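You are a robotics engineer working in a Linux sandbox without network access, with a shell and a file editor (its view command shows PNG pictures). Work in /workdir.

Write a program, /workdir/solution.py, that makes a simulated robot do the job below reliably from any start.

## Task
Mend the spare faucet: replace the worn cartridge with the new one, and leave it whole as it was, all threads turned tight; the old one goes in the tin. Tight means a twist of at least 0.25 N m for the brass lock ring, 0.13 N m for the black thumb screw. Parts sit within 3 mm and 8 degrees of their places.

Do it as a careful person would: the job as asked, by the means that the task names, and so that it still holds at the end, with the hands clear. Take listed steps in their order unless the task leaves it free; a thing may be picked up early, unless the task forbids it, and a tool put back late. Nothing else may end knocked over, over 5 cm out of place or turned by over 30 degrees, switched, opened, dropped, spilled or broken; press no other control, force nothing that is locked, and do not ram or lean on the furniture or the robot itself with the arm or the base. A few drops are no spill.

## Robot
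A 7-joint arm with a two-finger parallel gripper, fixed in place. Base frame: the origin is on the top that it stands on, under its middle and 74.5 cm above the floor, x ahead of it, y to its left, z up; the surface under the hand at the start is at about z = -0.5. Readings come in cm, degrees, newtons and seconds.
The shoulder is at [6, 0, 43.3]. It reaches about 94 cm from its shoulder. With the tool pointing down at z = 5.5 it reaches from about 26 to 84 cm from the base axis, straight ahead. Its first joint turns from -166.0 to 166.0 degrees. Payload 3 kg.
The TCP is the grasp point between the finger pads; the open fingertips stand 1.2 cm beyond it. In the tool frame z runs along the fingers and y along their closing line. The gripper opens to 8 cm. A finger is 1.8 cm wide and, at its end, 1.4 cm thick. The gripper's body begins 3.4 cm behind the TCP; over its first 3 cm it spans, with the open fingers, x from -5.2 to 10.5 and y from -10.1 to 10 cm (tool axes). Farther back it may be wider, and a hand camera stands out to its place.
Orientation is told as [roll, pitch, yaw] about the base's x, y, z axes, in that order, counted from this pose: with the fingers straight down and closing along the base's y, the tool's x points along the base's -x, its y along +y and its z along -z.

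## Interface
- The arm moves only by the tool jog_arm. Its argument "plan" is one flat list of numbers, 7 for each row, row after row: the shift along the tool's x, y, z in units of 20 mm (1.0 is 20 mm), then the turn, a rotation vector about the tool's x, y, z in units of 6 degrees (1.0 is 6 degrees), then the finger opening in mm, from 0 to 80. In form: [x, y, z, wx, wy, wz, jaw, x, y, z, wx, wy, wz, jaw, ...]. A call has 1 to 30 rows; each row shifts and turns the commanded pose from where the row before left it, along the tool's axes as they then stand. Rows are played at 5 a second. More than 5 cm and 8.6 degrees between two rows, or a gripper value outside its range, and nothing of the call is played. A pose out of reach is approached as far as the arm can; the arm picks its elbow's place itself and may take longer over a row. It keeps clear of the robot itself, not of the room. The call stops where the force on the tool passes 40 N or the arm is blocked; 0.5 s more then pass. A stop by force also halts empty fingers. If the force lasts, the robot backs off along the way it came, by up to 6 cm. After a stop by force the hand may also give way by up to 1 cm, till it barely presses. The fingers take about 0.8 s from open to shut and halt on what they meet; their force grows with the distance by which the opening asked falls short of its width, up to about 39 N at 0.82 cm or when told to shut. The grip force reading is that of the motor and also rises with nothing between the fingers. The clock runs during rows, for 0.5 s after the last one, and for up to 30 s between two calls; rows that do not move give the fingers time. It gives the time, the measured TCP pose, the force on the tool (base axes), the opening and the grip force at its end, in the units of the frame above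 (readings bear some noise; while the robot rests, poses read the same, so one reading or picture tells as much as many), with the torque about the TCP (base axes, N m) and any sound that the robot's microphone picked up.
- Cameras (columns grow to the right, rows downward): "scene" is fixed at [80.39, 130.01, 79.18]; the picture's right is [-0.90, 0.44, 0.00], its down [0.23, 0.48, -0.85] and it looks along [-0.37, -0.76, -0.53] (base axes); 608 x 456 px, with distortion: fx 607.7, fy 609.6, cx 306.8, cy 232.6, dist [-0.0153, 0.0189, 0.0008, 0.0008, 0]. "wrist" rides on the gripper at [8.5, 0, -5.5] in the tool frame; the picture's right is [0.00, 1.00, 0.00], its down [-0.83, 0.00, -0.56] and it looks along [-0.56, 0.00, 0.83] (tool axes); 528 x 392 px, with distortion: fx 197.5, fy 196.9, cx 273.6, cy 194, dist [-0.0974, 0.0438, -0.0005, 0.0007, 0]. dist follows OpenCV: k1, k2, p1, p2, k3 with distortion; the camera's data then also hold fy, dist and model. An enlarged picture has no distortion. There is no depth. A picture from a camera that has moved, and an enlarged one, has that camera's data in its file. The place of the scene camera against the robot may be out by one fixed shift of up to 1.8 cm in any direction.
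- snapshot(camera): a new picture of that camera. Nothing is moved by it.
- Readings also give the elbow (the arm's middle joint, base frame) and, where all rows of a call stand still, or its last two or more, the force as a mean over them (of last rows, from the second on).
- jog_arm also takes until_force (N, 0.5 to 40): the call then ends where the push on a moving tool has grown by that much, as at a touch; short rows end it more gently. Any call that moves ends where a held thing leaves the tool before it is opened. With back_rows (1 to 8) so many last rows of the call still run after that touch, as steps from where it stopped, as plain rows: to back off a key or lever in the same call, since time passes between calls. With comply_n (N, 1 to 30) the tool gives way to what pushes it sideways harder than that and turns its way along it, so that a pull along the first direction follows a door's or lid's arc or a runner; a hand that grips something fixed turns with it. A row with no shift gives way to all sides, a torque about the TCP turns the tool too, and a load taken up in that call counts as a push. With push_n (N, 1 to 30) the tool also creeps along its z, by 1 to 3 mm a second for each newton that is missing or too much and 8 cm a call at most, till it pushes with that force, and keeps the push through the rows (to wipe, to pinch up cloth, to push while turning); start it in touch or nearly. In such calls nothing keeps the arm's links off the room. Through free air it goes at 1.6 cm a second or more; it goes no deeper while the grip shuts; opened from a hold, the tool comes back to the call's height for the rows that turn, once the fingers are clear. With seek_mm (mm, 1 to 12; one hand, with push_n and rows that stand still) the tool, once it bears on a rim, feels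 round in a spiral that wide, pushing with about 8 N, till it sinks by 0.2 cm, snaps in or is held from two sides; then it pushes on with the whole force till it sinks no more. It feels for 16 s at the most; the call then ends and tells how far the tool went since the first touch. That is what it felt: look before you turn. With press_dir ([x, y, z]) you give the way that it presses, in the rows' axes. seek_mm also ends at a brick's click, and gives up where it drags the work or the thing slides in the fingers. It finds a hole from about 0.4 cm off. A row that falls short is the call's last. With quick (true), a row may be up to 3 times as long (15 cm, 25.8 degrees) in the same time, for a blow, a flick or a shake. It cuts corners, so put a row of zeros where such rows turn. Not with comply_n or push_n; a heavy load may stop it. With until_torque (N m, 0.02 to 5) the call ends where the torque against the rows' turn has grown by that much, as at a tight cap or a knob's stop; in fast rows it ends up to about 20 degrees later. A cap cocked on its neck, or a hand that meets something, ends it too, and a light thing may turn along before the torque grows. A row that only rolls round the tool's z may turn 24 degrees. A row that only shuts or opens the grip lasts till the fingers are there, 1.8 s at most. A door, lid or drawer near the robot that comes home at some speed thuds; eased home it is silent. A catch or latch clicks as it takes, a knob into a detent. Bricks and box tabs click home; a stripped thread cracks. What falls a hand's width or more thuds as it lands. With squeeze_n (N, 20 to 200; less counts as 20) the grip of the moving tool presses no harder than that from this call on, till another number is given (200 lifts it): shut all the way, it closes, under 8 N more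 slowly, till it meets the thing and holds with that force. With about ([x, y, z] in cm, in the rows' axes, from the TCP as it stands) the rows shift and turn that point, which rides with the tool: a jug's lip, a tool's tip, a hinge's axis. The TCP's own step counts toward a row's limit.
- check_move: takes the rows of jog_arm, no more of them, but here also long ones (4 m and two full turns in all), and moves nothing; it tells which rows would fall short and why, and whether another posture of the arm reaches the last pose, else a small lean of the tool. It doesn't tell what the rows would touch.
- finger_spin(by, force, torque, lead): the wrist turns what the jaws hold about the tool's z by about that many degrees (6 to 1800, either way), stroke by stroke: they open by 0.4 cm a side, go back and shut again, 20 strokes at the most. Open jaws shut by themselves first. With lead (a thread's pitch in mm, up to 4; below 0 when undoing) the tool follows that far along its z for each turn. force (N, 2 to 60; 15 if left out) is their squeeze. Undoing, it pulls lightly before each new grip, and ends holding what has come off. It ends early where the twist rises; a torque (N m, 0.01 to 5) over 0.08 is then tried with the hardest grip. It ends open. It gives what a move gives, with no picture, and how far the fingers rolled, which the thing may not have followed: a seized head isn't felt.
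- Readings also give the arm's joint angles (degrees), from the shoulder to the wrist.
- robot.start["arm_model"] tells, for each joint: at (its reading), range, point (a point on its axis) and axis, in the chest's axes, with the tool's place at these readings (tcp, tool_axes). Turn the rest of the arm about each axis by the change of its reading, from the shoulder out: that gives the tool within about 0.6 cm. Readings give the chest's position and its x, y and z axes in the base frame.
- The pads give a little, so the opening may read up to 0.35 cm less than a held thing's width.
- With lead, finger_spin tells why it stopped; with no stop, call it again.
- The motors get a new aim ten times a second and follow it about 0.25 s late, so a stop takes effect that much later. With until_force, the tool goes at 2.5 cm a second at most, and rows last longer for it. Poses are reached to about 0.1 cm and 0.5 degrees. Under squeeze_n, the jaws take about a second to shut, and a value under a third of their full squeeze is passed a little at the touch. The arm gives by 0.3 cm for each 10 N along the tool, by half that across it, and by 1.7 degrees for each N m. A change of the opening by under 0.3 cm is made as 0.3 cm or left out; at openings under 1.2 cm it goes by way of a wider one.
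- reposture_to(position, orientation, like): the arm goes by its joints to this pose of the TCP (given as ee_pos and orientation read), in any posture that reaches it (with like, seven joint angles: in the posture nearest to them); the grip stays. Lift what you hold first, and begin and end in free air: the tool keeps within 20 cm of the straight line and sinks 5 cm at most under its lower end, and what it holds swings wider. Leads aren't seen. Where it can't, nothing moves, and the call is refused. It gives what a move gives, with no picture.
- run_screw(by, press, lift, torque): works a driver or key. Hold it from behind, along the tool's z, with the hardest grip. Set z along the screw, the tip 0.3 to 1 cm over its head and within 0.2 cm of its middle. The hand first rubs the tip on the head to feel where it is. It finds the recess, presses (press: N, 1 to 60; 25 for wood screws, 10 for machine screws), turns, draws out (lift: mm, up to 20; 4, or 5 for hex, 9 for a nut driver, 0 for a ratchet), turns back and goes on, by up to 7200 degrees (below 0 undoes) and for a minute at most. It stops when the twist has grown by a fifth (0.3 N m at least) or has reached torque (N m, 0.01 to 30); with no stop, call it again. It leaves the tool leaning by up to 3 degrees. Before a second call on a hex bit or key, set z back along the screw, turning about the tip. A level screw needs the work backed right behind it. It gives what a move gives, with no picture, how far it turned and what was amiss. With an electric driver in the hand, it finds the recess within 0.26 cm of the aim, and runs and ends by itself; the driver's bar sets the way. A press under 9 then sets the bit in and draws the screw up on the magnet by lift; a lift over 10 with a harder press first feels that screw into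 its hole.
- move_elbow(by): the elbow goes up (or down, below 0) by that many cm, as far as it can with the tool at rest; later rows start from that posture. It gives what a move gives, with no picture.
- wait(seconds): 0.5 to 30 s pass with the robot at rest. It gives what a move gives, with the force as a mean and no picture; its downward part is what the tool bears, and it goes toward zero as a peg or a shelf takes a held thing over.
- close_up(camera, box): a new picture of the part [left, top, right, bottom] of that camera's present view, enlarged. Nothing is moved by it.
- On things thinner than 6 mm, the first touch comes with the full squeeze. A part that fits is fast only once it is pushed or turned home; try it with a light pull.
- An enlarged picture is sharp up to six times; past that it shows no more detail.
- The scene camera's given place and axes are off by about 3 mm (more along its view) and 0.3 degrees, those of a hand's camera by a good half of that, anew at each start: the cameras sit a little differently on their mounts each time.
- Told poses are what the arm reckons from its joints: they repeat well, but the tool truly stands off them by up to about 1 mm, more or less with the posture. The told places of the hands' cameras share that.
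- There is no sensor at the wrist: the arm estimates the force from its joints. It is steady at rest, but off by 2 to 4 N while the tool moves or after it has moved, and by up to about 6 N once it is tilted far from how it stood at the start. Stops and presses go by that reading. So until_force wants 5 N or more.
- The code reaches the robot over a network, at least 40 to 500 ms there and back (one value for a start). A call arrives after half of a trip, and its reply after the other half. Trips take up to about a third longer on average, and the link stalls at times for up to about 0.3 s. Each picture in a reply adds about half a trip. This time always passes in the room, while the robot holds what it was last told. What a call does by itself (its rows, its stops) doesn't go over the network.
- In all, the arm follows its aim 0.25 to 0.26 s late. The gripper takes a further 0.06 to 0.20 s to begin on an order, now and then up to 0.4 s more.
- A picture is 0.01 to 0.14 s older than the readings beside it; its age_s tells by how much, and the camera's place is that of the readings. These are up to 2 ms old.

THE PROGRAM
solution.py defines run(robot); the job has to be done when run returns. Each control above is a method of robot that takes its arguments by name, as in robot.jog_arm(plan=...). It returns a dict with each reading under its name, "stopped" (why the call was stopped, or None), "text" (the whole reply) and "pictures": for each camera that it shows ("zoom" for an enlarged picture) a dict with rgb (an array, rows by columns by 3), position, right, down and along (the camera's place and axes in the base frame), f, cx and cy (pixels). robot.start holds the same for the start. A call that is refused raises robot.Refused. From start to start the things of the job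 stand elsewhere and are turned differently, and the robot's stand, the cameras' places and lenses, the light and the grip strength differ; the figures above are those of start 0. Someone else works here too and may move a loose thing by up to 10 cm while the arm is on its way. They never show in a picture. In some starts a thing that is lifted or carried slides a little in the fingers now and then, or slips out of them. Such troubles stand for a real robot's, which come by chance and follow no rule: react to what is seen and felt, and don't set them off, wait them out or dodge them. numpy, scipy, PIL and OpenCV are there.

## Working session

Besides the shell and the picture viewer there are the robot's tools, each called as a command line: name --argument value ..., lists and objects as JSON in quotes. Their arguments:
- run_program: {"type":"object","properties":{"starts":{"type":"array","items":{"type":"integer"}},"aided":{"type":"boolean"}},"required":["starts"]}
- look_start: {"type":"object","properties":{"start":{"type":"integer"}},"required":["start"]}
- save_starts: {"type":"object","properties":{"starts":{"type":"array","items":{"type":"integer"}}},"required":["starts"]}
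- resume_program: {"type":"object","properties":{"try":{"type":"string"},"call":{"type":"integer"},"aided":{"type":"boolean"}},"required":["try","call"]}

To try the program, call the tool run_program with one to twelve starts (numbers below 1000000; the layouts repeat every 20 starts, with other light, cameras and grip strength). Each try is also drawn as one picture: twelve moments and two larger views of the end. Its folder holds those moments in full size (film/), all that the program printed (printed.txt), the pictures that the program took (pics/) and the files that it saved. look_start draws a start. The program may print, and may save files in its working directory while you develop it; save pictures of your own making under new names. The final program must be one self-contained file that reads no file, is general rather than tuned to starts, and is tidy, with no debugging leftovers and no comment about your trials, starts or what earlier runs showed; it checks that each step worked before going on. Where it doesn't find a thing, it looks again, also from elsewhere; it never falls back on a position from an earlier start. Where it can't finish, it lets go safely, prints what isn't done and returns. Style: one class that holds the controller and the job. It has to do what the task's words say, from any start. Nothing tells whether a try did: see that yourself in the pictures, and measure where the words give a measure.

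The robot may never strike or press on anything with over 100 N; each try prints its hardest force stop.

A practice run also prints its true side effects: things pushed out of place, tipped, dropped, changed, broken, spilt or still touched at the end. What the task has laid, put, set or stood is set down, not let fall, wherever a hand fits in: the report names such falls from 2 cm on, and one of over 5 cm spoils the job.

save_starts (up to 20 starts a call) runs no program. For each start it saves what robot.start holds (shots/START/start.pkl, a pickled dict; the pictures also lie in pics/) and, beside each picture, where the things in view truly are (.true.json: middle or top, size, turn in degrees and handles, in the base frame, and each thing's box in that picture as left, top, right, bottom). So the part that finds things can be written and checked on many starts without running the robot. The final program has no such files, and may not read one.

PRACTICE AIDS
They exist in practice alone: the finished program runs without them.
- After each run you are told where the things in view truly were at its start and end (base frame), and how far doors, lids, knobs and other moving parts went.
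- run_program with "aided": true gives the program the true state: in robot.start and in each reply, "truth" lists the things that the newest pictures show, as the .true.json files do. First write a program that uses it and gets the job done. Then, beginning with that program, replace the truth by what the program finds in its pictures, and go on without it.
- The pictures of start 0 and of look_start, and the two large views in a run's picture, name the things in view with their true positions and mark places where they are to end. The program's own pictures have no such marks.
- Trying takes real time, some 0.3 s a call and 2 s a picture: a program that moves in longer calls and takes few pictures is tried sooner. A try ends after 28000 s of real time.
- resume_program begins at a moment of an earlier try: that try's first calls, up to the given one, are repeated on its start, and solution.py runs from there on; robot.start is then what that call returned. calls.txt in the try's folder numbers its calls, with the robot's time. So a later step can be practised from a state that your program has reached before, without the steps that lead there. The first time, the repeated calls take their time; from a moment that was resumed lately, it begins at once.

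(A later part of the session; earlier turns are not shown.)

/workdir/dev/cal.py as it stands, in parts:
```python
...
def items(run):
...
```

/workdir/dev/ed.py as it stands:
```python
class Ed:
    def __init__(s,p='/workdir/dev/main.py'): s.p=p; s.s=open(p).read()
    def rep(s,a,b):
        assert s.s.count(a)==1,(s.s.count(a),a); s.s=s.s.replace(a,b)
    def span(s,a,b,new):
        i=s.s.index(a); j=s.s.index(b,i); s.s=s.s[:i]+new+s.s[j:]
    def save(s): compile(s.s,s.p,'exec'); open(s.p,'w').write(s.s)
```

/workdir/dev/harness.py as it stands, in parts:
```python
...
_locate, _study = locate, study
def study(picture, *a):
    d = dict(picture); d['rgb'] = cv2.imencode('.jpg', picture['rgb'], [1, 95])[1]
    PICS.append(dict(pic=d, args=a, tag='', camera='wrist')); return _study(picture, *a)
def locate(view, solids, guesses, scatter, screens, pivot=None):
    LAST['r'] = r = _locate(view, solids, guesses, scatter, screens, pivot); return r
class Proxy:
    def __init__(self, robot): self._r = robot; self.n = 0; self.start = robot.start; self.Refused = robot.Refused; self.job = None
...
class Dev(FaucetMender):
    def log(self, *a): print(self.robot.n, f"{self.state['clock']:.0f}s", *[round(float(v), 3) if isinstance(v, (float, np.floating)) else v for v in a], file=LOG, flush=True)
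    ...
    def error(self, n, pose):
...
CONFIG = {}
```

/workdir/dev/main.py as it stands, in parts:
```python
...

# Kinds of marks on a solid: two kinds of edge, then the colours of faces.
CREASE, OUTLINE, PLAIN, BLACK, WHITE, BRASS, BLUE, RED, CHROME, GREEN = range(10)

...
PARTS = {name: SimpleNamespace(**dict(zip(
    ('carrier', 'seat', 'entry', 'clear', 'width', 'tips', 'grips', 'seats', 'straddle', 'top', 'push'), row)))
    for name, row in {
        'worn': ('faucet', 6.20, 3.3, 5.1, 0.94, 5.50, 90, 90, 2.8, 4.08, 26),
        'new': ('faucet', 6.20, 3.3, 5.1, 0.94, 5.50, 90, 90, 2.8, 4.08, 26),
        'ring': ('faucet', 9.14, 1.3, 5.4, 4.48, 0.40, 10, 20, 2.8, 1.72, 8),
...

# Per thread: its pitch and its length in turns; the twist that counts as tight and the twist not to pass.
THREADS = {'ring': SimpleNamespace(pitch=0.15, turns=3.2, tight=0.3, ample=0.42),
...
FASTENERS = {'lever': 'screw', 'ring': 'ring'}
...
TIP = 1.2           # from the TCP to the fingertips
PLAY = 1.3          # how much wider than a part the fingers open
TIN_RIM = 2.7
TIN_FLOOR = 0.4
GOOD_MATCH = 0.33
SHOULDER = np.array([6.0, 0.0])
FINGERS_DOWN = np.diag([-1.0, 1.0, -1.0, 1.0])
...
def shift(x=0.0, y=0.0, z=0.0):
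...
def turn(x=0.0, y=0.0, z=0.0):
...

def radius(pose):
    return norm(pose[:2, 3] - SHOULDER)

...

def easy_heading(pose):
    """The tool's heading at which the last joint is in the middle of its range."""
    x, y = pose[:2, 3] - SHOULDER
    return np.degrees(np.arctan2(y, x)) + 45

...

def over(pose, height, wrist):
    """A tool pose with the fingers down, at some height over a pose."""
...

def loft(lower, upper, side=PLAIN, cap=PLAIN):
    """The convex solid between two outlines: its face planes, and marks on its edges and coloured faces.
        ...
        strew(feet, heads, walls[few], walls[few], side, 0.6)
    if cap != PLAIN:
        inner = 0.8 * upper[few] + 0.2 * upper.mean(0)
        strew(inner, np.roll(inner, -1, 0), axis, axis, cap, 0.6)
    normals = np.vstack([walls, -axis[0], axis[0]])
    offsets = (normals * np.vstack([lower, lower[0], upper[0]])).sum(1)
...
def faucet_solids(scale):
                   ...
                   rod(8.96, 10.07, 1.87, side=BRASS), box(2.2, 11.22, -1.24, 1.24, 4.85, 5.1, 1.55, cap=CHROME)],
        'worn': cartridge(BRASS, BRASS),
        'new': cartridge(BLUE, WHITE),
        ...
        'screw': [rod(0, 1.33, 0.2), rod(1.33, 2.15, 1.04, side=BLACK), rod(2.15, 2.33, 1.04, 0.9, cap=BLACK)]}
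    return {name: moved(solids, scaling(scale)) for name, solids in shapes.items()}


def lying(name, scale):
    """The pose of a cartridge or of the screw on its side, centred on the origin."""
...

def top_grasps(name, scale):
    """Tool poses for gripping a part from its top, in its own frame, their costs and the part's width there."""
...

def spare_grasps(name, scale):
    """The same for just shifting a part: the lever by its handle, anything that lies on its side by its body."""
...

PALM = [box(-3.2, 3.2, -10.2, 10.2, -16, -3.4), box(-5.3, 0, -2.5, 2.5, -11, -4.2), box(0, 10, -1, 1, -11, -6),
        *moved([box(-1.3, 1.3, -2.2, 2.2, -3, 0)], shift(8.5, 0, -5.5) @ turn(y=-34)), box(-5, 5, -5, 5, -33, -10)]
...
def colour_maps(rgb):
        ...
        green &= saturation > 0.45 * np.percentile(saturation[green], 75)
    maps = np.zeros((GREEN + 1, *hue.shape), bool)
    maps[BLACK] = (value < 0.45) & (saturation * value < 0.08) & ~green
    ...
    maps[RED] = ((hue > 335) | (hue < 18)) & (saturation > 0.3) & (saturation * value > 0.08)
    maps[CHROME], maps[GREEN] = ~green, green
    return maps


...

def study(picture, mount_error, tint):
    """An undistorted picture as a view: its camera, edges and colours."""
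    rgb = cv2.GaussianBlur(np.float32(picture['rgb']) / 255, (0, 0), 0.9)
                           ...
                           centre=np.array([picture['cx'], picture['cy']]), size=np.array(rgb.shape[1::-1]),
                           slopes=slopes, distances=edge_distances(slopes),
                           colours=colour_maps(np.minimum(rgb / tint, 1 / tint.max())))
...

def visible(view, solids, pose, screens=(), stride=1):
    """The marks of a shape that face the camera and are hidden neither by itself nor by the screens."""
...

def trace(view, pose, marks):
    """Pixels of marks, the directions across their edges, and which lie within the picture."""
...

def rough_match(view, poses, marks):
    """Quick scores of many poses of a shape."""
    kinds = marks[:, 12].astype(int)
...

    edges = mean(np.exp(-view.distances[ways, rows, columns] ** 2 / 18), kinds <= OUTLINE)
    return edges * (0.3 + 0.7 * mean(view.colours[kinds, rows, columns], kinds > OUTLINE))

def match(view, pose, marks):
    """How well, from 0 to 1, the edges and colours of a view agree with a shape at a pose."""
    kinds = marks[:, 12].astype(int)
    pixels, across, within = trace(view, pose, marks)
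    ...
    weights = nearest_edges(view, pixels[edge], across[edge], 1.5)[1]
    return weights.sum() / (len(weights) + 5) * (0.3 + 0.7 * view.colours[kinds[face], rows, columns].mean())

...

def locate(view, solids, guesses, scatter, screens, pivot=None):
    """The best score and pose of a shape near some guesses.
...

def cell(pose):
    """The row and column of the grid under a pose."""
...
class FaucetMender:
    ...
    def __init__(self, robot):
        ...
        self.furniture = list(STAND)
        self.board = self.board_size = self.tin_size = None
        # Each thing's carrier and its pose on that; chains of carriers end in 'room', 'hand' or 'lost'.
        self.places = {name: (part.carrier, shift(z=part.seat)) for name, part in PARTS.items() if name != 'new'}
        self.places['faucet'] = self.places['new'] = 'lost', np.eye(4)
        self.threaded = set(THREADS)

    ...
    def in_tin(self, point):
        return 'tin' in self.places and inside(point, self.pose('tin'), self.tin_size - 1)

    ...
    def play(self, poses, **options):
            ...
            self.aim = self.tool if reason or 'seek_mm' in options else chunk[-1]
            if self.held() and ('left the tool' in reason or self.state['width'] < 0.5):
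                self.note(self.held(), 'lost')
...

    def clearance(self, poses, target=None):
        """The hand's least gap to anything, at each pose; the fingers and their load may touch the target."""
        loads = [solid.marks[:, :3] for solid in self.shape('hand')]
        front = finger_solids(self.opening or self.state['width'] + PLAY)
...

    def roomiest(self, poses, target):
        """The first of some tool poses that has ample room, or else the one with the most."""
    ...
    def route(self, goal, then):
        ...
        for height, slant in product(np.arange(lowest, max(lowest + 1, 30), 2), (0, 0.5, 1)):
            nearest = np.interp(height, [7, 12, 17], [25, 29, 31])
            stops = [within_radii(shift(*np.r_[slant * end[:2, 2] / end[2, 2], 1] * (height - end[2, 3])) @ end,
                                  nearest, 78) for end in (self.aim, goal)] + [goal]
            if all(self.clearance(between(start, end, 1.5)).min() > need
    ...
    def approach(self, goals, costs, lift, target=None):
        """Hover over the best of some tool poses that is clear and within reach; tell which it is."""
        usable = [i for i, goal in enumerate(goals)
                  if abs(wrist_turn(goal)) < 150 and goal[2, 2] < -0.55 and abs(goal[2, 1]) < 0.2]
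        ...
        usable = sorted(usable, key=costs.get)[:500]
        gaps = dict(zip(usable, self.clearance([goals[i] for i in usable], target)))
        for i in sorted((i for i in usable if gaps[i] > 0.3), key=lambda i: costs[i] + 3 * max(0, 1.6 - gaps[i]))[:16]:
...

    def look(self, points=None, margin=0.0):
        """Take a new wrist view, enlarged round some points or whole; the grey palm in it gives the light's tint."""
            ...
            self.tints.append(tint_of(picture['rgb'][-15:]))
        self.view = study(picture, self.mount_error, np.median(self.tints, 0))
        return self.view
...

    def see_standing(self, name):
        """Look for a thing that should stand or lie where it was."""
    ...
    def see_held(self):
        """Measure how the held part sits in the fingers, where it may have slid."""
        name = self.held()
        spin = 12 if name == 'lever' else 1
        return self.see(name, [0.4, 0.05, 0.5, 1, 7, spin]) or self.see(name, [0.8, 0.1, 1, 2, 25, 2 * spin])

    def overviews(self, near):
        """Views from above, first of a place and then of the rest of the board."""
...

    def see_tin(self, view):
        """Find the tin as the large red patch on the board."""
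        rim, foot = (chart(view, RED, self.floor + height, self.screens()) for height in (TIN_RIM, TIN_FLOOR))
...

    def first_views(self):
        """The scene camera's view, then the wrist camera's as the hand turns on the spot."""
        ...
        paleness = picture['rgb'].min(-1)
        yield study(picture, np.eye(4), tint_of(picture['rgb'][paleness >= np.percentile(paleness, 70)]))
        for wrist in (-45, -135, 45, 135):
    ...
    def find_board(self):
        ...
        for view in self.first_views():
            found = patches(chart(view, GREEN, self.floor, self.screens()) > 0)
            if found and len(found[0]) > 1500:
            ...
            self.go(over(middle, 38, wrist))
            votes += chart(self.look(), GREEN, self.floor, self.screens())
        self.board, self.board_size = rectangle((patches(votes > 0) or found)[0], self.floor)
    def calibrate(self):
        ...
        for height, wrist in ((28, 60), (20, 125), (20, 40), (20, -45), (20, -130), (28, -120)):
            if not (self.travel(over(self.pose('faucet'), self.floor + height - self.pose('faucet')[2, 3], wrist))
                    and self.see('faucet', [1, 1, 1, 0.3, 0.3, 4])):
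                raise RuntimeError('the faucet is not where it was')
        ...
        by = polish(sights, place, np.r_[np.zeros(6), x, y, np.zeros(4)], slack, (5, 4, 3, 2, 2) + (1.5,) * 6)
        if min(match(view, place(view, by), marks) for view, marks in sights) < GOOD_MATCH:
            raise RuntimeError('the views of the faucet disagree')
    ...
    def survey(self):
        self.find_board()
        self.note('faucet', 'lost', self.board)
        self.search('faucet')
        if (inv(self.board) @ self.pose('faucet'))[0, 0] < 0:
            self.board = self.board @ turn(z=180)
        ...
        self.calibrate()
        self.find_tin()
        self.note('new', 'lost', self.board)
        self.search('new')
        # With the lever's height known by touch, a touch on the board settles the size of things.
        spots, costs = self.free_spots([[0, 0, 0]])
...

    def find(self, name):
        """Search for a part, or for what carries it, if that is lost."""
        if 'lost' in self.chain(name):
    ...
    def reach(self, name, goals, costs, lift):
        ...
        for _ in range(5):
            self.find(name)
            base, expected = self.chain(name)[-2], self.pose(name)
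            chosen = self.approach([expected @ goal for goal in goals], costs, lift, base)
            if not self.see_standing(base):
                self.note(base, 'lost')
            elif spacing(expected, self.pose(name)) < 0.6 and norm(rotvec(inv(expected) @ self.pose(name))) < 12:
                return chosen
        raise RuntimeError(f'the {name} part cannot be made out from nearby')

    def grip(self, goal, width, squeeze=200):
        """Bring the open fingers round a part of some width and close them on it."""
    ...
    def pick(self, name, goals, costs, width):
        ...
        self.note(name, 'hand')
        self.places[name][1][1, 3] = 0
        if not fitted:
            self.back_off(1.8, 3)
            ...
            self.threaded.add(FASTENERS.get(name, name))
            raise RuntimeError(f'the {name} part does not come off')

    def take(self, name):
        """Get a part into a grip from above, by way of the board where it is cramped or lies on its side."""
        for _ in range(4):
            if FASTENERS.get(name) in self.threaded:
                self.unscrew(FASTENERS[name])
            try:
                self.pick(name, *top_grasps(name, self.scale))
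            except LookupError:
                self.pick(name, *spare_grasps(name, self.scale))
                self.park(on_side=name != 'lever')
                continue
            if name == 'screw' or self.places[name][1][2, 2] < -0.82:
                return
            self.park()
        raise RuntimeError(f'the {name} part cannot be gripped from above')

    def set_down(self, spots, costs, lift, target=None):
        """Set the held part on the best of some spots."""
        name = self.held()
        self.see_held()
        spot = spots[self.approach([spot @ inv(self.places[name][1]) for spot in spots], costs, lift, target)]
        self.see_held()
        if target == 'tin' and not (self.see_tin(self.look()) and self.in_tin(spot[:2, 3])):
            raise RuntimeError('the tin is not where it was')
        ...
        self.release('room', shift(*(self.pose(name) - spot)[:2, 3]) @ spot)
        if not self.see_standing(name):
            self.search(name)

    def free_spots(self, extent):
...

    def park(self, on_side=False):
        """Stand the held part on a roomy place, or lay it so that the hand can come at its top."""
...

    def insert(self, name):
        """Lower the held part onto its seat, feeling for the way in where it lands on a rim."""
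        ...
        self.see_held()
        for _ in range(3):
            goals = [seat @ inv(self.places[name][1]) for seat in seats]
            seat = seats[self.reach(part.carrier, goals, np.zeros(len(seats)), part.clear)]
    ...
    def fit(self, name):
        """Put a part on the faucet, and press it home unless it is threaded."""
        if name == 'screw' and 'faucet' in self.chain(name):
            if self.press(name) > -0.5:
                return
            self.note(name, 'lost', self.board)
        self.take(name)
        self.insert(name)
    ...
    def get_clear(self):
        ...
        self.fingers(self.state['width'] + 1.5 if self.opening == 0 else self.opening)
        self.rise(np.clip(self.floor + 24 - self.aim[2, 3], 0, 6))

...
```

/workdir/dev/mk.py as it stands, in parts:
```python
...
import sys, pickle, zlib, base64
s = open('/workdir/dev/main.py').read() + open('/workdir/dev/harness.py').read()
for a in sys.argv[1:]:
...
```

View /workdir/m1.png

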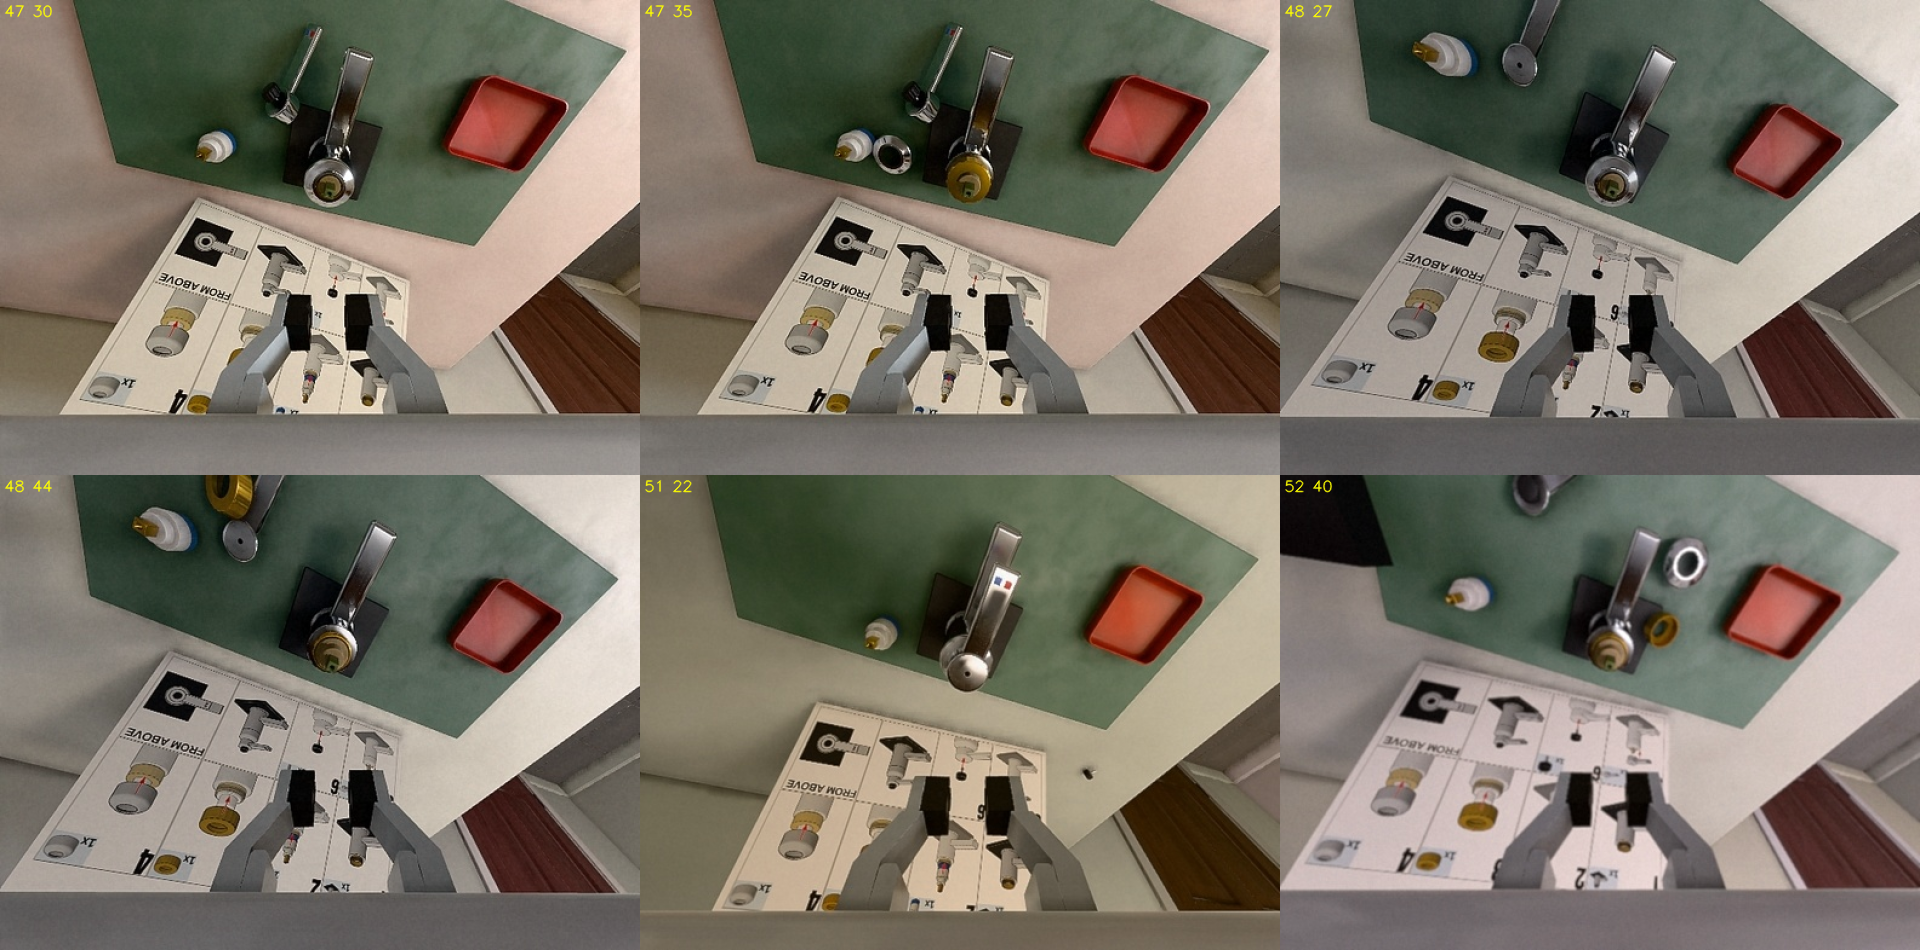

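```bash
cd /workdir && cp dev/main.py dev/main_038.py && cat > /tmp/e.py <<'E'
import sys; sys.path.insert(0,'dev')
from ed import Ed
e=Ed()
e.rep('''# Kinds of marks on a solid: two kinds of edge, then the colours of faces.
CREASE, OUTLINE, PLAIN, BLACK, WHITE, BRASS, BLUE, RED, CHROME, GREEN = range(10)''',
'''# Kinds of marks on a solid: two kinds of edge, then the colours of faces. EVEN is like its surroundings.
CREASE, OUTLINE, PLAIN, BLACK, WHITE, BRASS, BLUE, RED, CHROME, GREEN, EVEN = range(11)''')
e.rep('''# Per thread: its pitch''','''# Per part: the tilts at which it may be left on the board, best first; from those below 90 it rights itself.
TILTS = {'worn': (0, 8, 90), 'new': (0, 8, 90), 'ring': (0, 15, 30, 45, 90, 105), 'dome': (0, 15, 30, 45, 90, 105),
         'lever': (0, 15, 30, 45, 58, 70), 'screw': (90, 105)}

# Per thread: its pitch''')
e.rep('''TIN_RIM = 2.7
TIN_FLOOR = 0.4
GOOD_MATCH = 0.33
''','''BOARD_THICKNESS = 0.85
TIN_RIM, TIN_FLOOR = 2.7, 0.4
GOOD_MATCH, SURE_MATCH = 0.33, 0.45
''')
e.span('def radius(pose):','def easy_heading','''def tilt(pose):
    return np.degrees(np.arccos(np.clip(pose[2, 2], -1, 1)))


def radius(pose):
    return norm(pose[:2, 3] - SHOULDER)


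def outward(pose):
    return unit(pose[:2, 3] - SHOULDER)


def within_radii(pose, least, most):
    """The pose, shifted toward or away from the shoulder until it lies between two radii."""
    return shift(*outward(pose) * (np.clip(radius(pose), least, most) - radius(pose))) @ pose


def within_reach(pose):
    return within_radii(pose, np.interp(pose[2, 3], [7, 12, 17], [25, 29, 31]), 78)


''')
e.rep('''    x, y = pose[:2, 3] - SHOULDER
    return np.degrees(np.arctan2(y, x)) + 45''','''    return np.degrees(np.arctan2(*outward(pose)[::-1])) + 45''')
e.rep('''def over(pose, height, wrist):''','''def strain(pose):
    """The cost of a tool pose to the wrist, which bends little toward the base; infinite beyond its range."""
    x, y = outward(pose)
    bend = 1.3 * (radius(pose) - 44) + 1.2 * pose[2, 3] - 86 * pose[:2, 2] @ [x, y]
    sway = 60 * abs(pose[:2, 2] @ [-y, x])
    if pose[2, 2] > -0.3 or abs(pose[2, 1]) > 0.75 or bend < -32 or abs(wrist_turn(pose)) > 150:
        return np.inf
    return (wrist_turn(pose) / 70) ** 2 + 10 * abs(pose[2, 1]) + max(0, sway - bend - 12) / 3


def over(pose, height, wrist):''')
e.rep('''    if cap != PLAIN:
        inner = 0.8 * upper[few] + 0.2 * upper.mean(0)
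        strew(inner, np.roll(inner, -1, 0), axis, axis, cap, 0.6)
''','''    for rim, facing, colour in ((lower, -axis, sole), (upper, axis, cap)):
        if colour != PLAIN:
            inner = 0.8 * rim[few] + 0.2 * rim.mean(0)
            strew(inner, np.roll(inner, -1, 0), facing, facing, colour, 0.6)
''')
e.rep('def loft(lower, upper, side=PLAIN, cap=PLAIN):','def loft(lower, upper, side=PLAIN, cap=PLAIN, sole=PLAIN):')
e.span("        'worn': cartridge(BRASS, BRASS),","    return {name: moved(solids","""        'worn': cartridge(PLAIN, BRASS),
        'new': cartridge(BLUE, WHITE),
        'ring': [rod(0, 1.82, 2.16, side=BRASS, cap=BRASS, sole=BRASS), rod(1.3, 1.82, 1.22), rod(0, 0.5, 1.9)],
        'dome': [rod(0, 2.03, 2.57, side=CHROME, sole=CHROME), rod(2.03, 2.84, 2.57, 1.62, side=CHROME),
                 rod(2.3, 2.84, 1.29), rod(0, 0.5, 2.35)],
        'lever': [rod(0.06, 1.87, 1.81, side=CHROME, sole=CHROME), rod(1.87, 2.02, 1.81, 1.71, cap=CHROME),
                  box(1.5, 8.3, -0.91, 0.91, 1.43, 1.82, 0.77, cap=CHROME, sole=CHROME),
                  box(7.23, 7.81, 0.16, 0.74, 2.28, 2.48, 0.065, cap=BLUE),
                  box(7.23, 7.81, -0.74, -0.16, 2.28, 2.48, 0.065, cap=RED), box(-0.5, 0.5, -0.5, 0.5, 0.06, 0.5)],
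        'screw': [rod(0, 1.33, 0.2), rod(1.33, 2.15, 1.04, side=BLACK, sole=BLACK),
                  rod(2.15, 2.33, 1.04, 0.9, cap=BLACK)]}
""")
e.span('def lying(name, scale):','def top_grasps','''def attitudes(name):
    """Rotations, about 30 degrees apart, that cover the ways in which a part can lie."""
    if name == 'lever':
        return [turn(z=yaw) @ turn(x=roll) for yaw, roll in product(range(0, 360, 30), repeat=2)]
    return [turn(z=yaw) @ turn(y=pitch) for pitch in range(0, 181, 30)
            for yaw in range(0, 360, {0: 120, 30: 45, 150: 45, 180: 120}.get(pitch, 30))]


def resting(solids, attitude):
    """The pose of a shape that lies in some attitude on a level top, centred on the origin."""
    points = apply(attitude, np.vstack([skin(solids), np.zeros(3)]))
    return shift(*-(points.min(0) + points.max(0))[:2] / 2, -points[:, 2].min()) @ attitude


def squared(name, pose):
    """A part's pose made upright if it nearly is; a round part that lies is rolled until its y axis is level."""
    pivot = shift(*(pose @ shift(z=2))[:3, 3])
    if tilt(pose) < 2.5:
        return pivot @ turn(z=heading(pose)) @ shift(z=-2)
    if tilt(pose) > 30 and name != 'lever':
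        return pivot @ turn(z=np.degrees(np.arctan2(pose[1, 2], pose[0, 2]))) @ turn(y=tilt(pose)) @ shift(z=-2)
    return pose


''')
e.span('def spare_grasps(name, scale):','PALM = [','''def spare_grasps(name, scale, pose, ground):
    """The same for shifting a part however it lies: the lever by its handle, the others across their bodies."""
    if name == 'lever':
        roll, width = (90, 0.39) if abs(pose[2, 1]) > 0.7 else (0, 1.82)
        holds = [shift(7 * scale, 0, 2.25 * scale) @ turn(x=roll) @ turn(z=yaw) for yaw in (0, 180)]
    else:
        height, width = {'ring': (0.55, 4.48), 'dome': (1.0, 5.11), 'screw': (1.8, 1.99)}.get(name, (2.8, 3.3))
        holds = [shift(z=height * scale) @ turn(z=yaw) for yaw in range(0, 360, 15)]
    goals = [hold @ turn(y=lean) @ shift(z=TIP / 2) @ FINGERS_DOWN for hold in holds for lean in range(0, 360, 5)]
    lifts = [ground + 0.15 - apply(pose @ goal, np.array([[-0.9, 0, TIP], [0.9, 0, TIP]]))[:, 2].min() for goal in goals]
    return ([shift(*pose[2, :3] * max(lift, 0)) @ goal for goal, lift in zip(goals, lifts)],
            [goal[:3, 2] @ [15, 0, 30] if name == 'lever' else 30 * goal[2, 2] for goal in goals], width * scale)


''')
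e.rep('maps = np.zeros((GREEN + 1, *hue.shape), bool)','maps = np.zeros((EVEN + 1, *hue.shape), bool)')
e.rep('''    maps[CHROME], maps[GREEN] = ~green, green
''','''    maps[CHROME], maps[GREEN] = ~green, green
    maps[EVEN] = norm(rgb - cv2.medianBlur(np.uint8(255 * rgb), 31) / 255, axis=-1) < 0.12
''')
e.rep('''def study(picture, mount_error, tint):
    """An undistorted picture as a view: its camera, edges and colours."""''','''def study(picture, mount_error, tint, screens):
    """An undistorted picture as a view: its camera, edges and colours, and the solids that hide things in it."""''')
e.rep('slopes=slopes, distances=edge_distances(slopes),','slopes=slopes, distances=edge_distances(slopes), screens=screens,')
e.span('def visible(view','def trace(','''def facing(view, solids, pose, most=2000):
    """Marks of a shape on the side that the camera sees; chrome that does not face up mirrors the board."""
    eye = (inv(pose) @ view.camera)[:3, 3]
    marks = np.vstack([solid.marks for solid in solids])
    marks = marks[(marks[:, 12] != CHROME) | (marks[:, 6:9] @ pose[2, :3] > 0.5)]
    left, right = (((eye - marks[:, :3]) * marks[:, i:i + 3]).sum(1) > 0 for i in (6, 9))
    marks = marks[np.where(marks[:, 12] == OUTLINE, left ^ right, left | right)]
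    marks = marks[::len(marks) // most + 1]
    return marks[~hidden(marks[:, :3], eye, solids)]


def visible(view, solids, pose, most=2000):
    marks = facing(view, solids, pose, most)
    return marks[~hidden(apply(pose, marks[:, :3]), view.camera[:3, 3], view.screens)]


''')
e.rep('''def rough_match(view, poses, marks):
    """Quick scores of many poses of a shape."""''','''def rough_match(view, poses, marks, blur):
    """Quick scores of many poses of a shape, whose edges may be off by some pixels."""''')
e.rep('np.exp(-view.distances[ways, rows, columns] ** 2 / 18)','np.exp(-0.5 * (view.distances[ways, rows, columns] / blur) ** 2)')
e.rep('''def match(view, pose, marks):
    """How well, from 0 to 1, the edges and colours of a view agree with a shape at a pose."""
''','''def match(view, solids, pose):
    """How well, from 0 to 1, the edges and colours of a view agree with a shape at a pose."""
    marks = visible(view, solids, pose)
''')
e.rep('''    return weights.sum() / (len(weights) + 5) * (0.3 + 0.7 * view.colours[kinds[face], rows, columns].mean())''',
'''    exposure = min(1.4 * len(marks) / len(facing(view, solids, pose)), 1)
    return exposure * weights.sum() / (len(weights) + 5) * (0.3 + 0.7 * view.colours[kinds[face], rows, columns].mean())''')
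e.span('def locate(view','def cell(pose)','''def shortlist(views, solids, guesses, scatter, pivot, blur):
    """Of many random poses near some guesses, those that roughly fit best: score, pivot, nudge and the rest."""
    draws = np.random.default_rng(0).uniform(-1, 1, (min(4000, 100000 // len(guesses)), 6)) * scatter
    draws[0] = 0
    nudges = np.array([nudge(draw) for draw in draws])
    found = []
    for guess in guesses:
        outer = shift(*apply(guess, skin(solids)).mean(0)) if pivot is None else pivot
        inner = inv(outer) @ guess
        scores = sum(rough_match(view, outer @ nudges @ inner, facing(view, solids, guess, 1500 // blur), blur)
                     for view in views)
        found += [(scores[i], outer, draws[i], inner) for i in np.argsort(-scores)[:24 // len(guesses) + 2]]
    return sorted(found, key=lambda entry: -entry[0])


def locate(views, solids, guesses, scatter, pivot=None):
    """The best score and pose of a shape near some guesses, judged by the two views that show it best.

    scatter tells how far it may be shifted along and turned about the axes of the pivot; without a
    pivot, these are the base's axes through the shape's middle.
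    """
    scatter = slack = np.maximum(scatter, 1e-3)
    for count, blur in ((24, 10), (10, 5)) if len(guesses) > 1 else ():
        best = shortlist(views, solids, guesses, scatter, pivot, blur)[:count]
        guesses, scatter = [outer @ nudge(by) @ inner for _, outer, by, inner in best], 0.45 * scatter
    found = shortlist(views, solids, guesses, scatter, pivot, 3)
    for count, spreads in ((24, (5, 4, 3, 2, 1.5)), (3, (2, 1.5, 1.5, 1.5))):
        best, found = sorted(found, key=lambda entry: -entry[0])[:count], []
        for _, outer, by, inner in best:
            sights = [(view, visible(view, solids, outer @ nudge(by) @ inner)) for view in views]
            by = polish(sights, lambda _, by: outer @ nudge(by) @ inner, by, slack / 2, spreads)
            scores = sorted(match(view, solids, outer @ nudge(by) @ inner) for view in views)
            found.append((np.mean(scores[-2:]), outer, by, inner))
    score, outer, by, inner = max(found, key=lambda entry: entry[0])
    return score, outer @ nudge(by) @ inner


def chart(view, height):
    """For each colour, a map of the grid at some height: 1 where the view shows it, -1 another, 0 nothing."""
    points = np.insert(GRID.reshape(-1, 2), 2, height, 1)
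    rows, columns, shown = pixel_indices(view, apply(inv(view.camera), points))
    shown[shown] = ~hidden(points[shown], view.camera[:3, 3], view.screens)
    return (shown * (2 * view.colours[:, rows, columns] - 1)).reshape(-1, *GRID.shape[:2])


''')
e.rep("self.board = self.board_size = self.tin_size = None","self.board, self.board_size, self.tin_size = np.eye(4), np.full(2, np.inf), None")
e.rep("self.state['width'] < 0.5):","self.state['width'] < 0.15):")
e.span("        loads = [solid.marks[:, :3] for solid in self.shape('hand')]","    def roomiest","""        fingers = finger_solids(self.opening or self.state['width'] + PLAY)
        loads = [solid.marks[:, :3] for solid in self.shape('hand')]
        front = fingers + [box(*np.c_[load.min(0), load.max(0)].ravel()) for load in loads]
        hand, palm, tips = skin(PALM + front, 4), skin(PALM, 3), skin(fingers)
        things = [(skin(solids, 5), side) for solids, side in
                  ((self.shape('room'), PALM), (self.shape('room', [target]), front)) if solids]
        return np.array([min(distance(apply(pose, hand), self.furniture),
                             self.headroom(apply(pose, palm)), 3 * self.headroom(apply(pose, tips)) + 0.5,
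                             *(distance(apply(inv(pose), thing), side) for thing, side in things)) for pose in poses])

""")
e.rep('''    def clearance(self, poses, target=None):''','''    def headroom(self, points):
        """The least height of some points over the board or the bench beside it."""
        beside = ~inside(points[:, :2], self.board, self.board_size + 0.5)
        return (points[:, 2] - self.floor + BOARD_THICKNESS * beside).min()

    def clearance(self, poses, target=None):''')
e.rep('''            nearest = np.interp(height, [7, 12, 17], [25, 29, 31])
            stops = [within_radii(shift(*np.r_[slant * end[:2, 2] / end[2, 2], 1] * (height - end[2, 3])) @ end,
                                  nearest, 78) for end in (self.aim, goal)] + [goal]''','''            stops = [within_reach(shift(*np.r_[slant * end[:2, 2] / end[2, 2], 1] * (height - end[2, 3])) @ end)
                     for end in (self.aim, goal)] + [goal]''')
e.span("        usable = [i for i, goal in enumerate(goals)","        gaps = dict(zip(usable","""        costs = costs + self.dice.uniform(0, self.setbacks, len(goals)) + [strain(goal) for goal in goals]
        usable = [i for i in np.argsort(costs)[:500] if costs[i] < np.inf]
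""")
e.rep('''    def look(self, points=None, margin=0.0):''','''    def look(self, points=None, margin=0.0, sought=None):''')
e.span("        self.view = study(picture, self.mount_error","    def see_standing",'''        hand = moved(PALM_IN_VIEW + finger_solids(self.state['width']) + self.shape('hand', [sought]), self.tool)
        self.view = study(picture, self.mount_error, np.median(self.tints, 0),
                          hand + self.shape('room', [sought, 'tin']) + self.furniture)
        return self.view

    def look_for(self, name, guesses, scatter):
        return self.look(apply(np.array(guesses), skin(self.shape(name), 5)).reshape(-1, 3), 1 + scatter[0], name)

    def see(self, name, scatter, guesses=None):
        """Look for a thing near its known pose or some guesses; note its pose if it is there."""
        guesses, carrier = guesses or [self.pose(name)], self.places[name][0]
        score, pose = locate([self.look_for(name, guesses, scatter)], self.shape(name), guesses, scatter,
                             self.tool if carrier == 'hand' else None)
        if score > GOOD_MATCH:
            self.note(name, 'room' if carrier == 'lost' else carrier, pose)
        return score > GOOD_MATCH

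''')
e.span("    def overviews(self, near):","    def first_views",'''    def lookouts(self, near):
        """Places to look down from, first over a pose and then over the rest of the board."""
        local = np.clip((inv(self.board) @ near)[:2, 3], 9 - self.board_size, self.board_size - 9)
        return [within_radii(self.board @ shift(x, y), 38, 70)
                for x, y in (local, (0, 0), (0, 0.7 * self.board_size[1]), (0, -0.7 * self.board_size[1]))]

    def circle(self, lookout):
        """Bring the camera to three sides of a lookout in turn."""
        for wrist in sorted((-115, 0, 115), reverse=bool(wrist_turn(self.aim) > 0)):
            if self.travel(over(lookout, 27, wrist)):
                yield

    def oddities(self):
        """A map: -1 where a new view shows the board, the bench, the faucet's plate or the tin, 1 anything else."""
        maps = chart(self.look(), self.floor + 1.5)
        usual = ((maps[GREEN] > 0) | ndimage.binary_dilation(maps[RED] > 0, np.ones((3, 3)))
                 | (maps[BLACK] > 0) & inside(GRID, self.pose('faucet'), 6.5)
                 | (maps[EVEN] > 0) & ~inside(GRID, self.board, self.board_size - 2))
        return abs(maps[GREEN]) * np.where(usual, -1, 1)

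    def hunches(self, name, lookout):
        """Where a lost part may be: perched over its seat, or at an odd patch; each as carrier, guesses and scatter."""
        hunches = []
        if 'room' in self.chain(PARTS[name].carrier):
            perches = [self.seat(name) @ shift(z=height + 1) @ attitude @ shift(z=-1) for attitude in attitudes(name)
                       for height in np.arange(0.5, PARTS[name].clear, 1.5) if tilt(attitude) < 65]
            hunches.append((PARTS[name].carrier, perches, [0.8, 0.8, 0.9, 16, 16, 16]))
        votes = sum((self.oddities() for _ in self.circle(lookout)), np.zeros(GRID.shape[:2]))
        sites = [(shift(*(patch.min(0) + patch.max(0)) / 2, self.floor + 0.2), np.ptp(patch, axis=0).max())
                 for patch in patches(ndimage.binary_closing(votes > 0, np.ones((3, 3)))) if 5 < len(patch) < 400]
        rests = [resting(self.solids[name], attitude) for attitude in attitudes(name)]
        for site, length in sorted(sites, key=lambda site: spacing(site[0], lookout))[:5]:
            span = max(1.5, abs(length - np.ptp(skin(self.solids[name]), axis=0).max()) / 2)
            hunches.append(('room', [site @ rest for rest in rests], [span, span, 1.1, 16, 16, 16]))
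        return hunches

    def search(self, name):
        """Find a part however it lies, by close views from three sides."""
        self.note(name, 'lost')
        if 'lost' in self.chain('screw'):
            self.note('screw', 'lost')
        best, place = GOOD_MATCH, None
        for lookout in self.lookouts(self.pose(name)):
            hunches = self.hunches(name, lookout)
            rounds = [[self.look_for(name, *hunch[1:]) for hunch in hunches] for _ in self.circle(lookout)]
            for (carrier, guesses, scatter), views in zip(hunches, zip(*rounds)):
                score, pose = locate(views, self.solids[name], guesses, scatter)
                if score > best:
                    best, place = score, (carrier, squared(name, pose))
            if best > SURE_MATCH:
                break
        if place is None:
            raise RuntimeError(f'the {name} part is nowhere to be seen')
        self.note(name, *place)
        if name == 'lever' and 'lost' in self.chain('screw'):
            with suppress(RuntimeError):
                self.search('screw')

    def see_faucet(self):
        """Find the faucet at a large black patch on the board, which is its plate."""
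        plates = patches(inside(GRID, self.board, self.board_size - 1.2) & (chart(self.look(), self.floor + 1)[BLACK] > 0))
        scatter = [4, 4, 0.7 if 'lost' in self.chain('faucet') else 0.02, 0, 0, 16]
        return any(self.see('faucet', scatter, [shift(*plate.mean(0), self.floor) @ turn(z=yaw) for yaw in range(0, 360, 30)])
                   for plate in plates[:2])

    def see_tin(self):
        """Find the tin as the large red patch on the board."""
        view = self.look()
        rim, foot = (chart(view, self.floor + height)[RED] for height in (TIN_RIM, TIN_FLOOR))
        for patch in patches((rim > 0) & (foot >= 0) & inside(GRID, self.board, self.board_size + 6))[:1]:
            frame, half_sizes = rectangle(patch, self.floor)
            if 3.2 < half_sizes[0] and half_sizes[1] < 8:
                x, y = self.tin_size = half_sizes
                self.solids['tin'] = [box(-x, x, -y, y, 0, TIN_RIM)]
                self.note('tin', 'room', frame)
                return True
        return False

    def find(self, name):
        """Find anything anew, looking from one place after another."""
        if name in PARTS:
            return self.search(name)
        glance = self.see_tin if name == 'tin' else self.see_faucet
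        if not any(glance() for lookout in self.lookouts(self.pose(name)) for _ in self.circle(lookout)):
            raise RuntimeError(f'the {name} is nowhere to be seen')

''')
e.rep("np.percentile(paleness, 70)]))","np.percentile(paleness, 70)]), [])")
e.rep("patches(chart(view, GREEN, self.floor, self.screens()) > 0)","patches(chart(view, self.floor)[GREEN] > 0)")
e.rep("votes += chart(self.look(), GREEN, self.floor, self.screens())","votes += chart(self.look(), self.floor)[GREEN]")
e.rep("""self.pose('faucet'),
                                              self.screens('faucet'))))""","self.pose('faucet'))))")
e.rep("min(match(view, place(view, by), marks) for view, marks in sights)","min(match(view, self.shape('faucet'), place(view, by)) for view, _ in sights)")
e.rep("""        self.note('faucet', 'lost', self.board)
        self.search('faucet')
""","""        for name in ('faucet', 'tin', 'new'):
            self.note(name, 'lost', self.board)
        self.find('faucet')
""")
e.rep("""        self.find_tin()
        self.note('new', 'lost', self.board)
        self.search('new')
""","""        self.find('tin')
        self.find('new')
""")
e.rep("""        self.places = {name: (part.carrier, shift(z=part.seat)) for name, part in PARTS.items() if name != 'new'}
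        self.places['faucet'] = self.places['new'] = 'lost', np.eye(4)
""","""        self.places = {name: (part.carrier, shift(z=part.seat)) for name, part in PARTS.items()}
        self.places.update({name: ('lost', np.eye(4)) for name in ('faucet', 'tin', 'new')})
""")
e.rep("return 'tin' in self.places and inside(point","return inside(point")
e.span("    def find(self, name):\n        \"\"\"Search for a part","    def grip(self",'''    def recover(self, name):
        """Find a part, or what carries it, if that is lost."""
        if 'lost' in self.chain(name):
            self.find(self.chain(name)[-2])

    def reach(self, name, goals, costs, lift):
        """Hover over one of some tool poses, given in a thing's frame, and see it there; tell which."""
        for _ in range(5):
            base, expected = self.chain(name)[-2], self.pose(name)
            chosen = self.approach([expected @ goal for goal in goals], costs, lift, base)
            if not self.see_standing(base):
                self.find(base)
            elif spacing(expected, self.pose(name)) < 0.6 and norm(rotvec(inv(expected) @ self.pose(name))) < 12:
                return chosen
        raise RuntimeError(f'the {name} part cannot be made out from nearby')

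''')
e.rep("        self.places[name][1][1, 3] = 0\n","        self.places[name][1][1, 3] = inv(goals[chosen])[1, 3]\n")
e.rep("""            raise RuntimeError(f'the {name} part does not come off')
""","""            raise RuntimeError(f'the {name} part does not come off')
        if self.chain('screw')[1] == name:
            self.note('screw', name, self.seat('screw'))
        self.see_held()
""")
e.span("    def take(self, name):","    def set_down",'''    def take(self, name):
        """Get a part into a grip from its top, by way of the board where it is cramped or does not stand upright."""
        if self.setbacks > 1:
            self.find(name)
        for _ in range(6):
            if FASTENERS.get(name) in self.threaded:
                self.unscrew(FASTENERS[name])
            try:
                self.pick(name, *top_grasps(name, self.scale))
                if tilt(FINGERS_DOWN @ self.places[name][1]) < (55 if name == 'screw' else 35):
                    return
            except LookupError:
                ground = apply(self.pose(name), skin(self.solids[name]))[:, 2].min()
                self.pick(name, *spare_grasps(name, self.scale, self.pose(name), ground))
            self.park()
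        raise RuntimeError(f'the {name} part cannot be gripped from its top')

''')
e.rep("""        name = self.held()
        self.see_held()
        spot = spots""","""        name = self.held()
        spot = spots""")
e.rep("self.see_tin(self.look()) and","self.see_tin() and")
e.rep("""        if not self.see_standing(name):
            self.search(name)
""","""        if tilt(spot) > 1 or not self.see_standing(name):
            self.find(name)
""")
e.span("    def park(self, on_side=False):","    def insert",'''    def park(self):
        """Leave the held part on a roomy place, as upright as its grip allows, where the hand can come at its top."""
        name = self.held()
        spots, costs = self.free_spots([[x, 0, 0] for x in ((-3.3, 0.7, 4.2) if name == 'lever' else (0,))])
        axis = unit(np.cross([0, 0, 1], self.places[name][1][2, :3]))
        for angle in TILTS[name]:
            rest = resting(self.solids[name], turn(*angle * axis))
            trouble = np.zeros(len(spots))
            if angle >= 90:
                grasp = max(rest @ top_grasps(name, self.scale)[0], key=lambda goal: goal[2, 0] - 2 * goal[2, 2])
                trouble += [min(strain(goal), 50) for goal in spots @ grasp] + 50 * (self.clearance(spots @ grasp) < 0.4)
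            with suppress(LookupError):
                return self.set_down(spots @ rest, costs + trouble, 1.5)
        raise LookupError(f'there is no place for the {name} part')

''')
e.rep("""        self.see_held()
        for _ in range(3):
            goals = [seat""","""        for _ in range(3):
            goals = [seat""")
e.rep("""        self.find(name)
        if 'faucet' in self.chain(name):
            self.take(name)
            if name == 'lever' and 'lever' in self.chain('screw'):
                self.note('screw', 'lever', self.seat('screw'))
            self.park()
""","""        self.recover(name)
        if 'faucet' in self.chain(name):
            self.take(name)
            self.park()
""")
e.rep("""        self.find(name)
        if not self.in_tin(""","""        self.recover(name)
        if not self.in_tin(""")
e.rep("                self.find_tin()\n","                self.find('tin')\n")
e.rep("""        if name == 'screw' and 'faucet' in self.chain(name):
            if self.press(name) > -0.5:
                return
            self.note(name, 'lost', self.board)
""","""        self.recover(name)
        if name == 'screw' and 'faucet' in self.chain(name):
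            if self.press(name) > -0.5:
                return
            self.find(name)
""")
e.rep("        self.rise(np.clip(self.floor + 24 - self.aim[2, 3], 0, 6))","        self.go(within_reach(shift(z=np.clip(self.floor + 24 - self.aim[2, 3], 0, 6)) @ self.aim))")
e.save()
h=Ed('dev/harness.py')
h.span("def locate(view, solids","class Proxy","""def locate(views, solids, guesses, scatter, pivot=None):
    t0 = time.process_time(); LAST['r'] = r = _locate(views, solids, guesses, scatter, pivot); f = sys._getframe(1)
    if f.f_code.co_name == 'search':
        j, n = f.f_locals['self'], f.f_locals['name']; ids = [v.id for v in views]
        PICS[ids[0]].update(tag=f'{n} {f.f_locals["carrier"]} {r[0]:.2f}', name=n, scatter=scatter, guesses=guesses, result=r, ids=ids)
        j.log('  hunch', ids, n, f.f_locals['carrier'], r[0], j.error(n, r[1]), f'span {scatter[0]:.1f} {time.process_time() - t0:.1f}s')
    return r
""")
h.rep("PICS.append(dict(pic=d, args=a, tag='', camera='wrist')); return _study(picture, *a)","PICS.append(dict(pic=d, args=a[:2], tag='', camera='wrist')); v = _study(picture, *a); v.id = len(PICS) - 1; return v")
h.rep("""    def see_tin(self, view):
        ok = super().see_tin(view);""","""    def see_tin(self):
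        ok = super().see_tin();""")
h.save()
E
python3 /tmp/e.py && wc -l dev/main.py && python3 -m pyflakes dev/main.py 2>&1 | head; awk 'length>120' dev/main.py | wc -l
```

```text
1273 dev/main.py
python3.13: No module named pyflakes
5
```

```bash
cd /workdir && cat > /tmp/e.py <<'E'
import sys; sys.path.insert(0,'dev')
from ed import Ed
e=Ed()
e.rep("""        self.note('faucet', 'room', rough @ shift(*by[:3]) @ turn(z=by[5]))
        self.settle(self.pose('faucet')[2, 3], self.scale * (scale + by[11]))
""","""        self.settle(rough[2, 3] + by[2], self.scale * (scale + by[11]))
        self.note('faucet', 'room', rough @ shift(*by[:3]) @ turn(z=by[5]))
""")
e.rep("""            relative[2, 3] = PARTS[name].seat * scale if carrier in ('faucet', 'lever') else floor
""","""            relative[2, 3] += PARTS[name].seat * (scale - self.scale) if carrier in self.places else floor - self.floor
""")
e.rep("""        return spots, costs

    def park""","""        return np.reshape(spots, (-1, 4, 4)), np.array(costs)

    def park""")
e.rep("self.touch([spot @ shift(z=TIP) @ FINGERS_DOWN for spot in spots], costs, 8)","self.touch(spots @ shift(z=TIP) @ FINGERS_DOWN, costs, 8)")
e.save()
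E
python3 /tmp/e.py; cat > dev/x6.py <<'E'
rng = np.random.default_rng()
CONFIG['drops'] = {'remove lever': rng.uniform(2, 5), 'remove dome': rng.uniform(3.5, 7), 'remove ring': rng.uniform(3, 6.5), 'discard worn': rng.uniform(3, 6.5), 'fit new': rng.uniform(0.8, 5), 'fit ring': rng.uniform(0.8, 5), 'fit dome': rng.uniform(0.8, 5), 'fit lever': rng.uniform(0.8, 5)}
E
python3 dev/mk.py extra=dev/x6.py stop="remove lever"
```

```text
(no output)
```

run_program --starts '[44]' --aided true

```text
start 44: the program ran to its end; ended at 165 s after 100 calls; force stops 0; side effects: none; picture: runs/039_start44/film.png
truly, at the start (base frame, cm): new cartridge middle [32.4, 30.0, 4.1], turned -84.0 degrees; tap lever middle [42.3, 45.1, 13.4], turned -128.0 degrees; chrome dome middle [44.8, 43.1, 10.7], turned -128.0 degrees; black thumb screw middle [44.8, 43.1, 14.1], turned -108.0 degrees; scrap top [50.3, 64.8, 1.1], turned -128.0 degrees; spare faucet middle [42.4, 45.0, 5.6], turned -128.0 degrees; tap parts board middle [40.7, 46.3, 0.3], turned -128.0 degrees
truly, at the end (base frame, cm): new cartridge middle [32.4, 30.0, 4.1], turned -84.0 degrees; tap lever middle [42.3, 45.1, 13.4], turned -128.0 degrees; chrome dome middle [44.8, 43.1, 10.7], turned -128.0 degrees; black thumb screw middle [44.8, 43.1, 14.1], turned -108.0 degrees; scrap top [50.3, 64.8, 1.1], turned -128.0 degrees; spare faucet middle [42.4, 45.0, 5.6], turned -128.0 degrees; tap parts board middle [40.7, 46.3, 0.3], turned -128.0 degrees; tin middle [50.3, 64.8, 2.0], turned -128.0 degrees; tap leaflet middle [64.8, 29.3, 13.9], turned -129.0 degrees
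solution.py:431: RuntimeWarning: overflow encountered in square
  edges = mean(np.exp(-0.5 * (view.distances[ways, rows, columns] / blur) ** 2), kinds <= OUTLINE)
```

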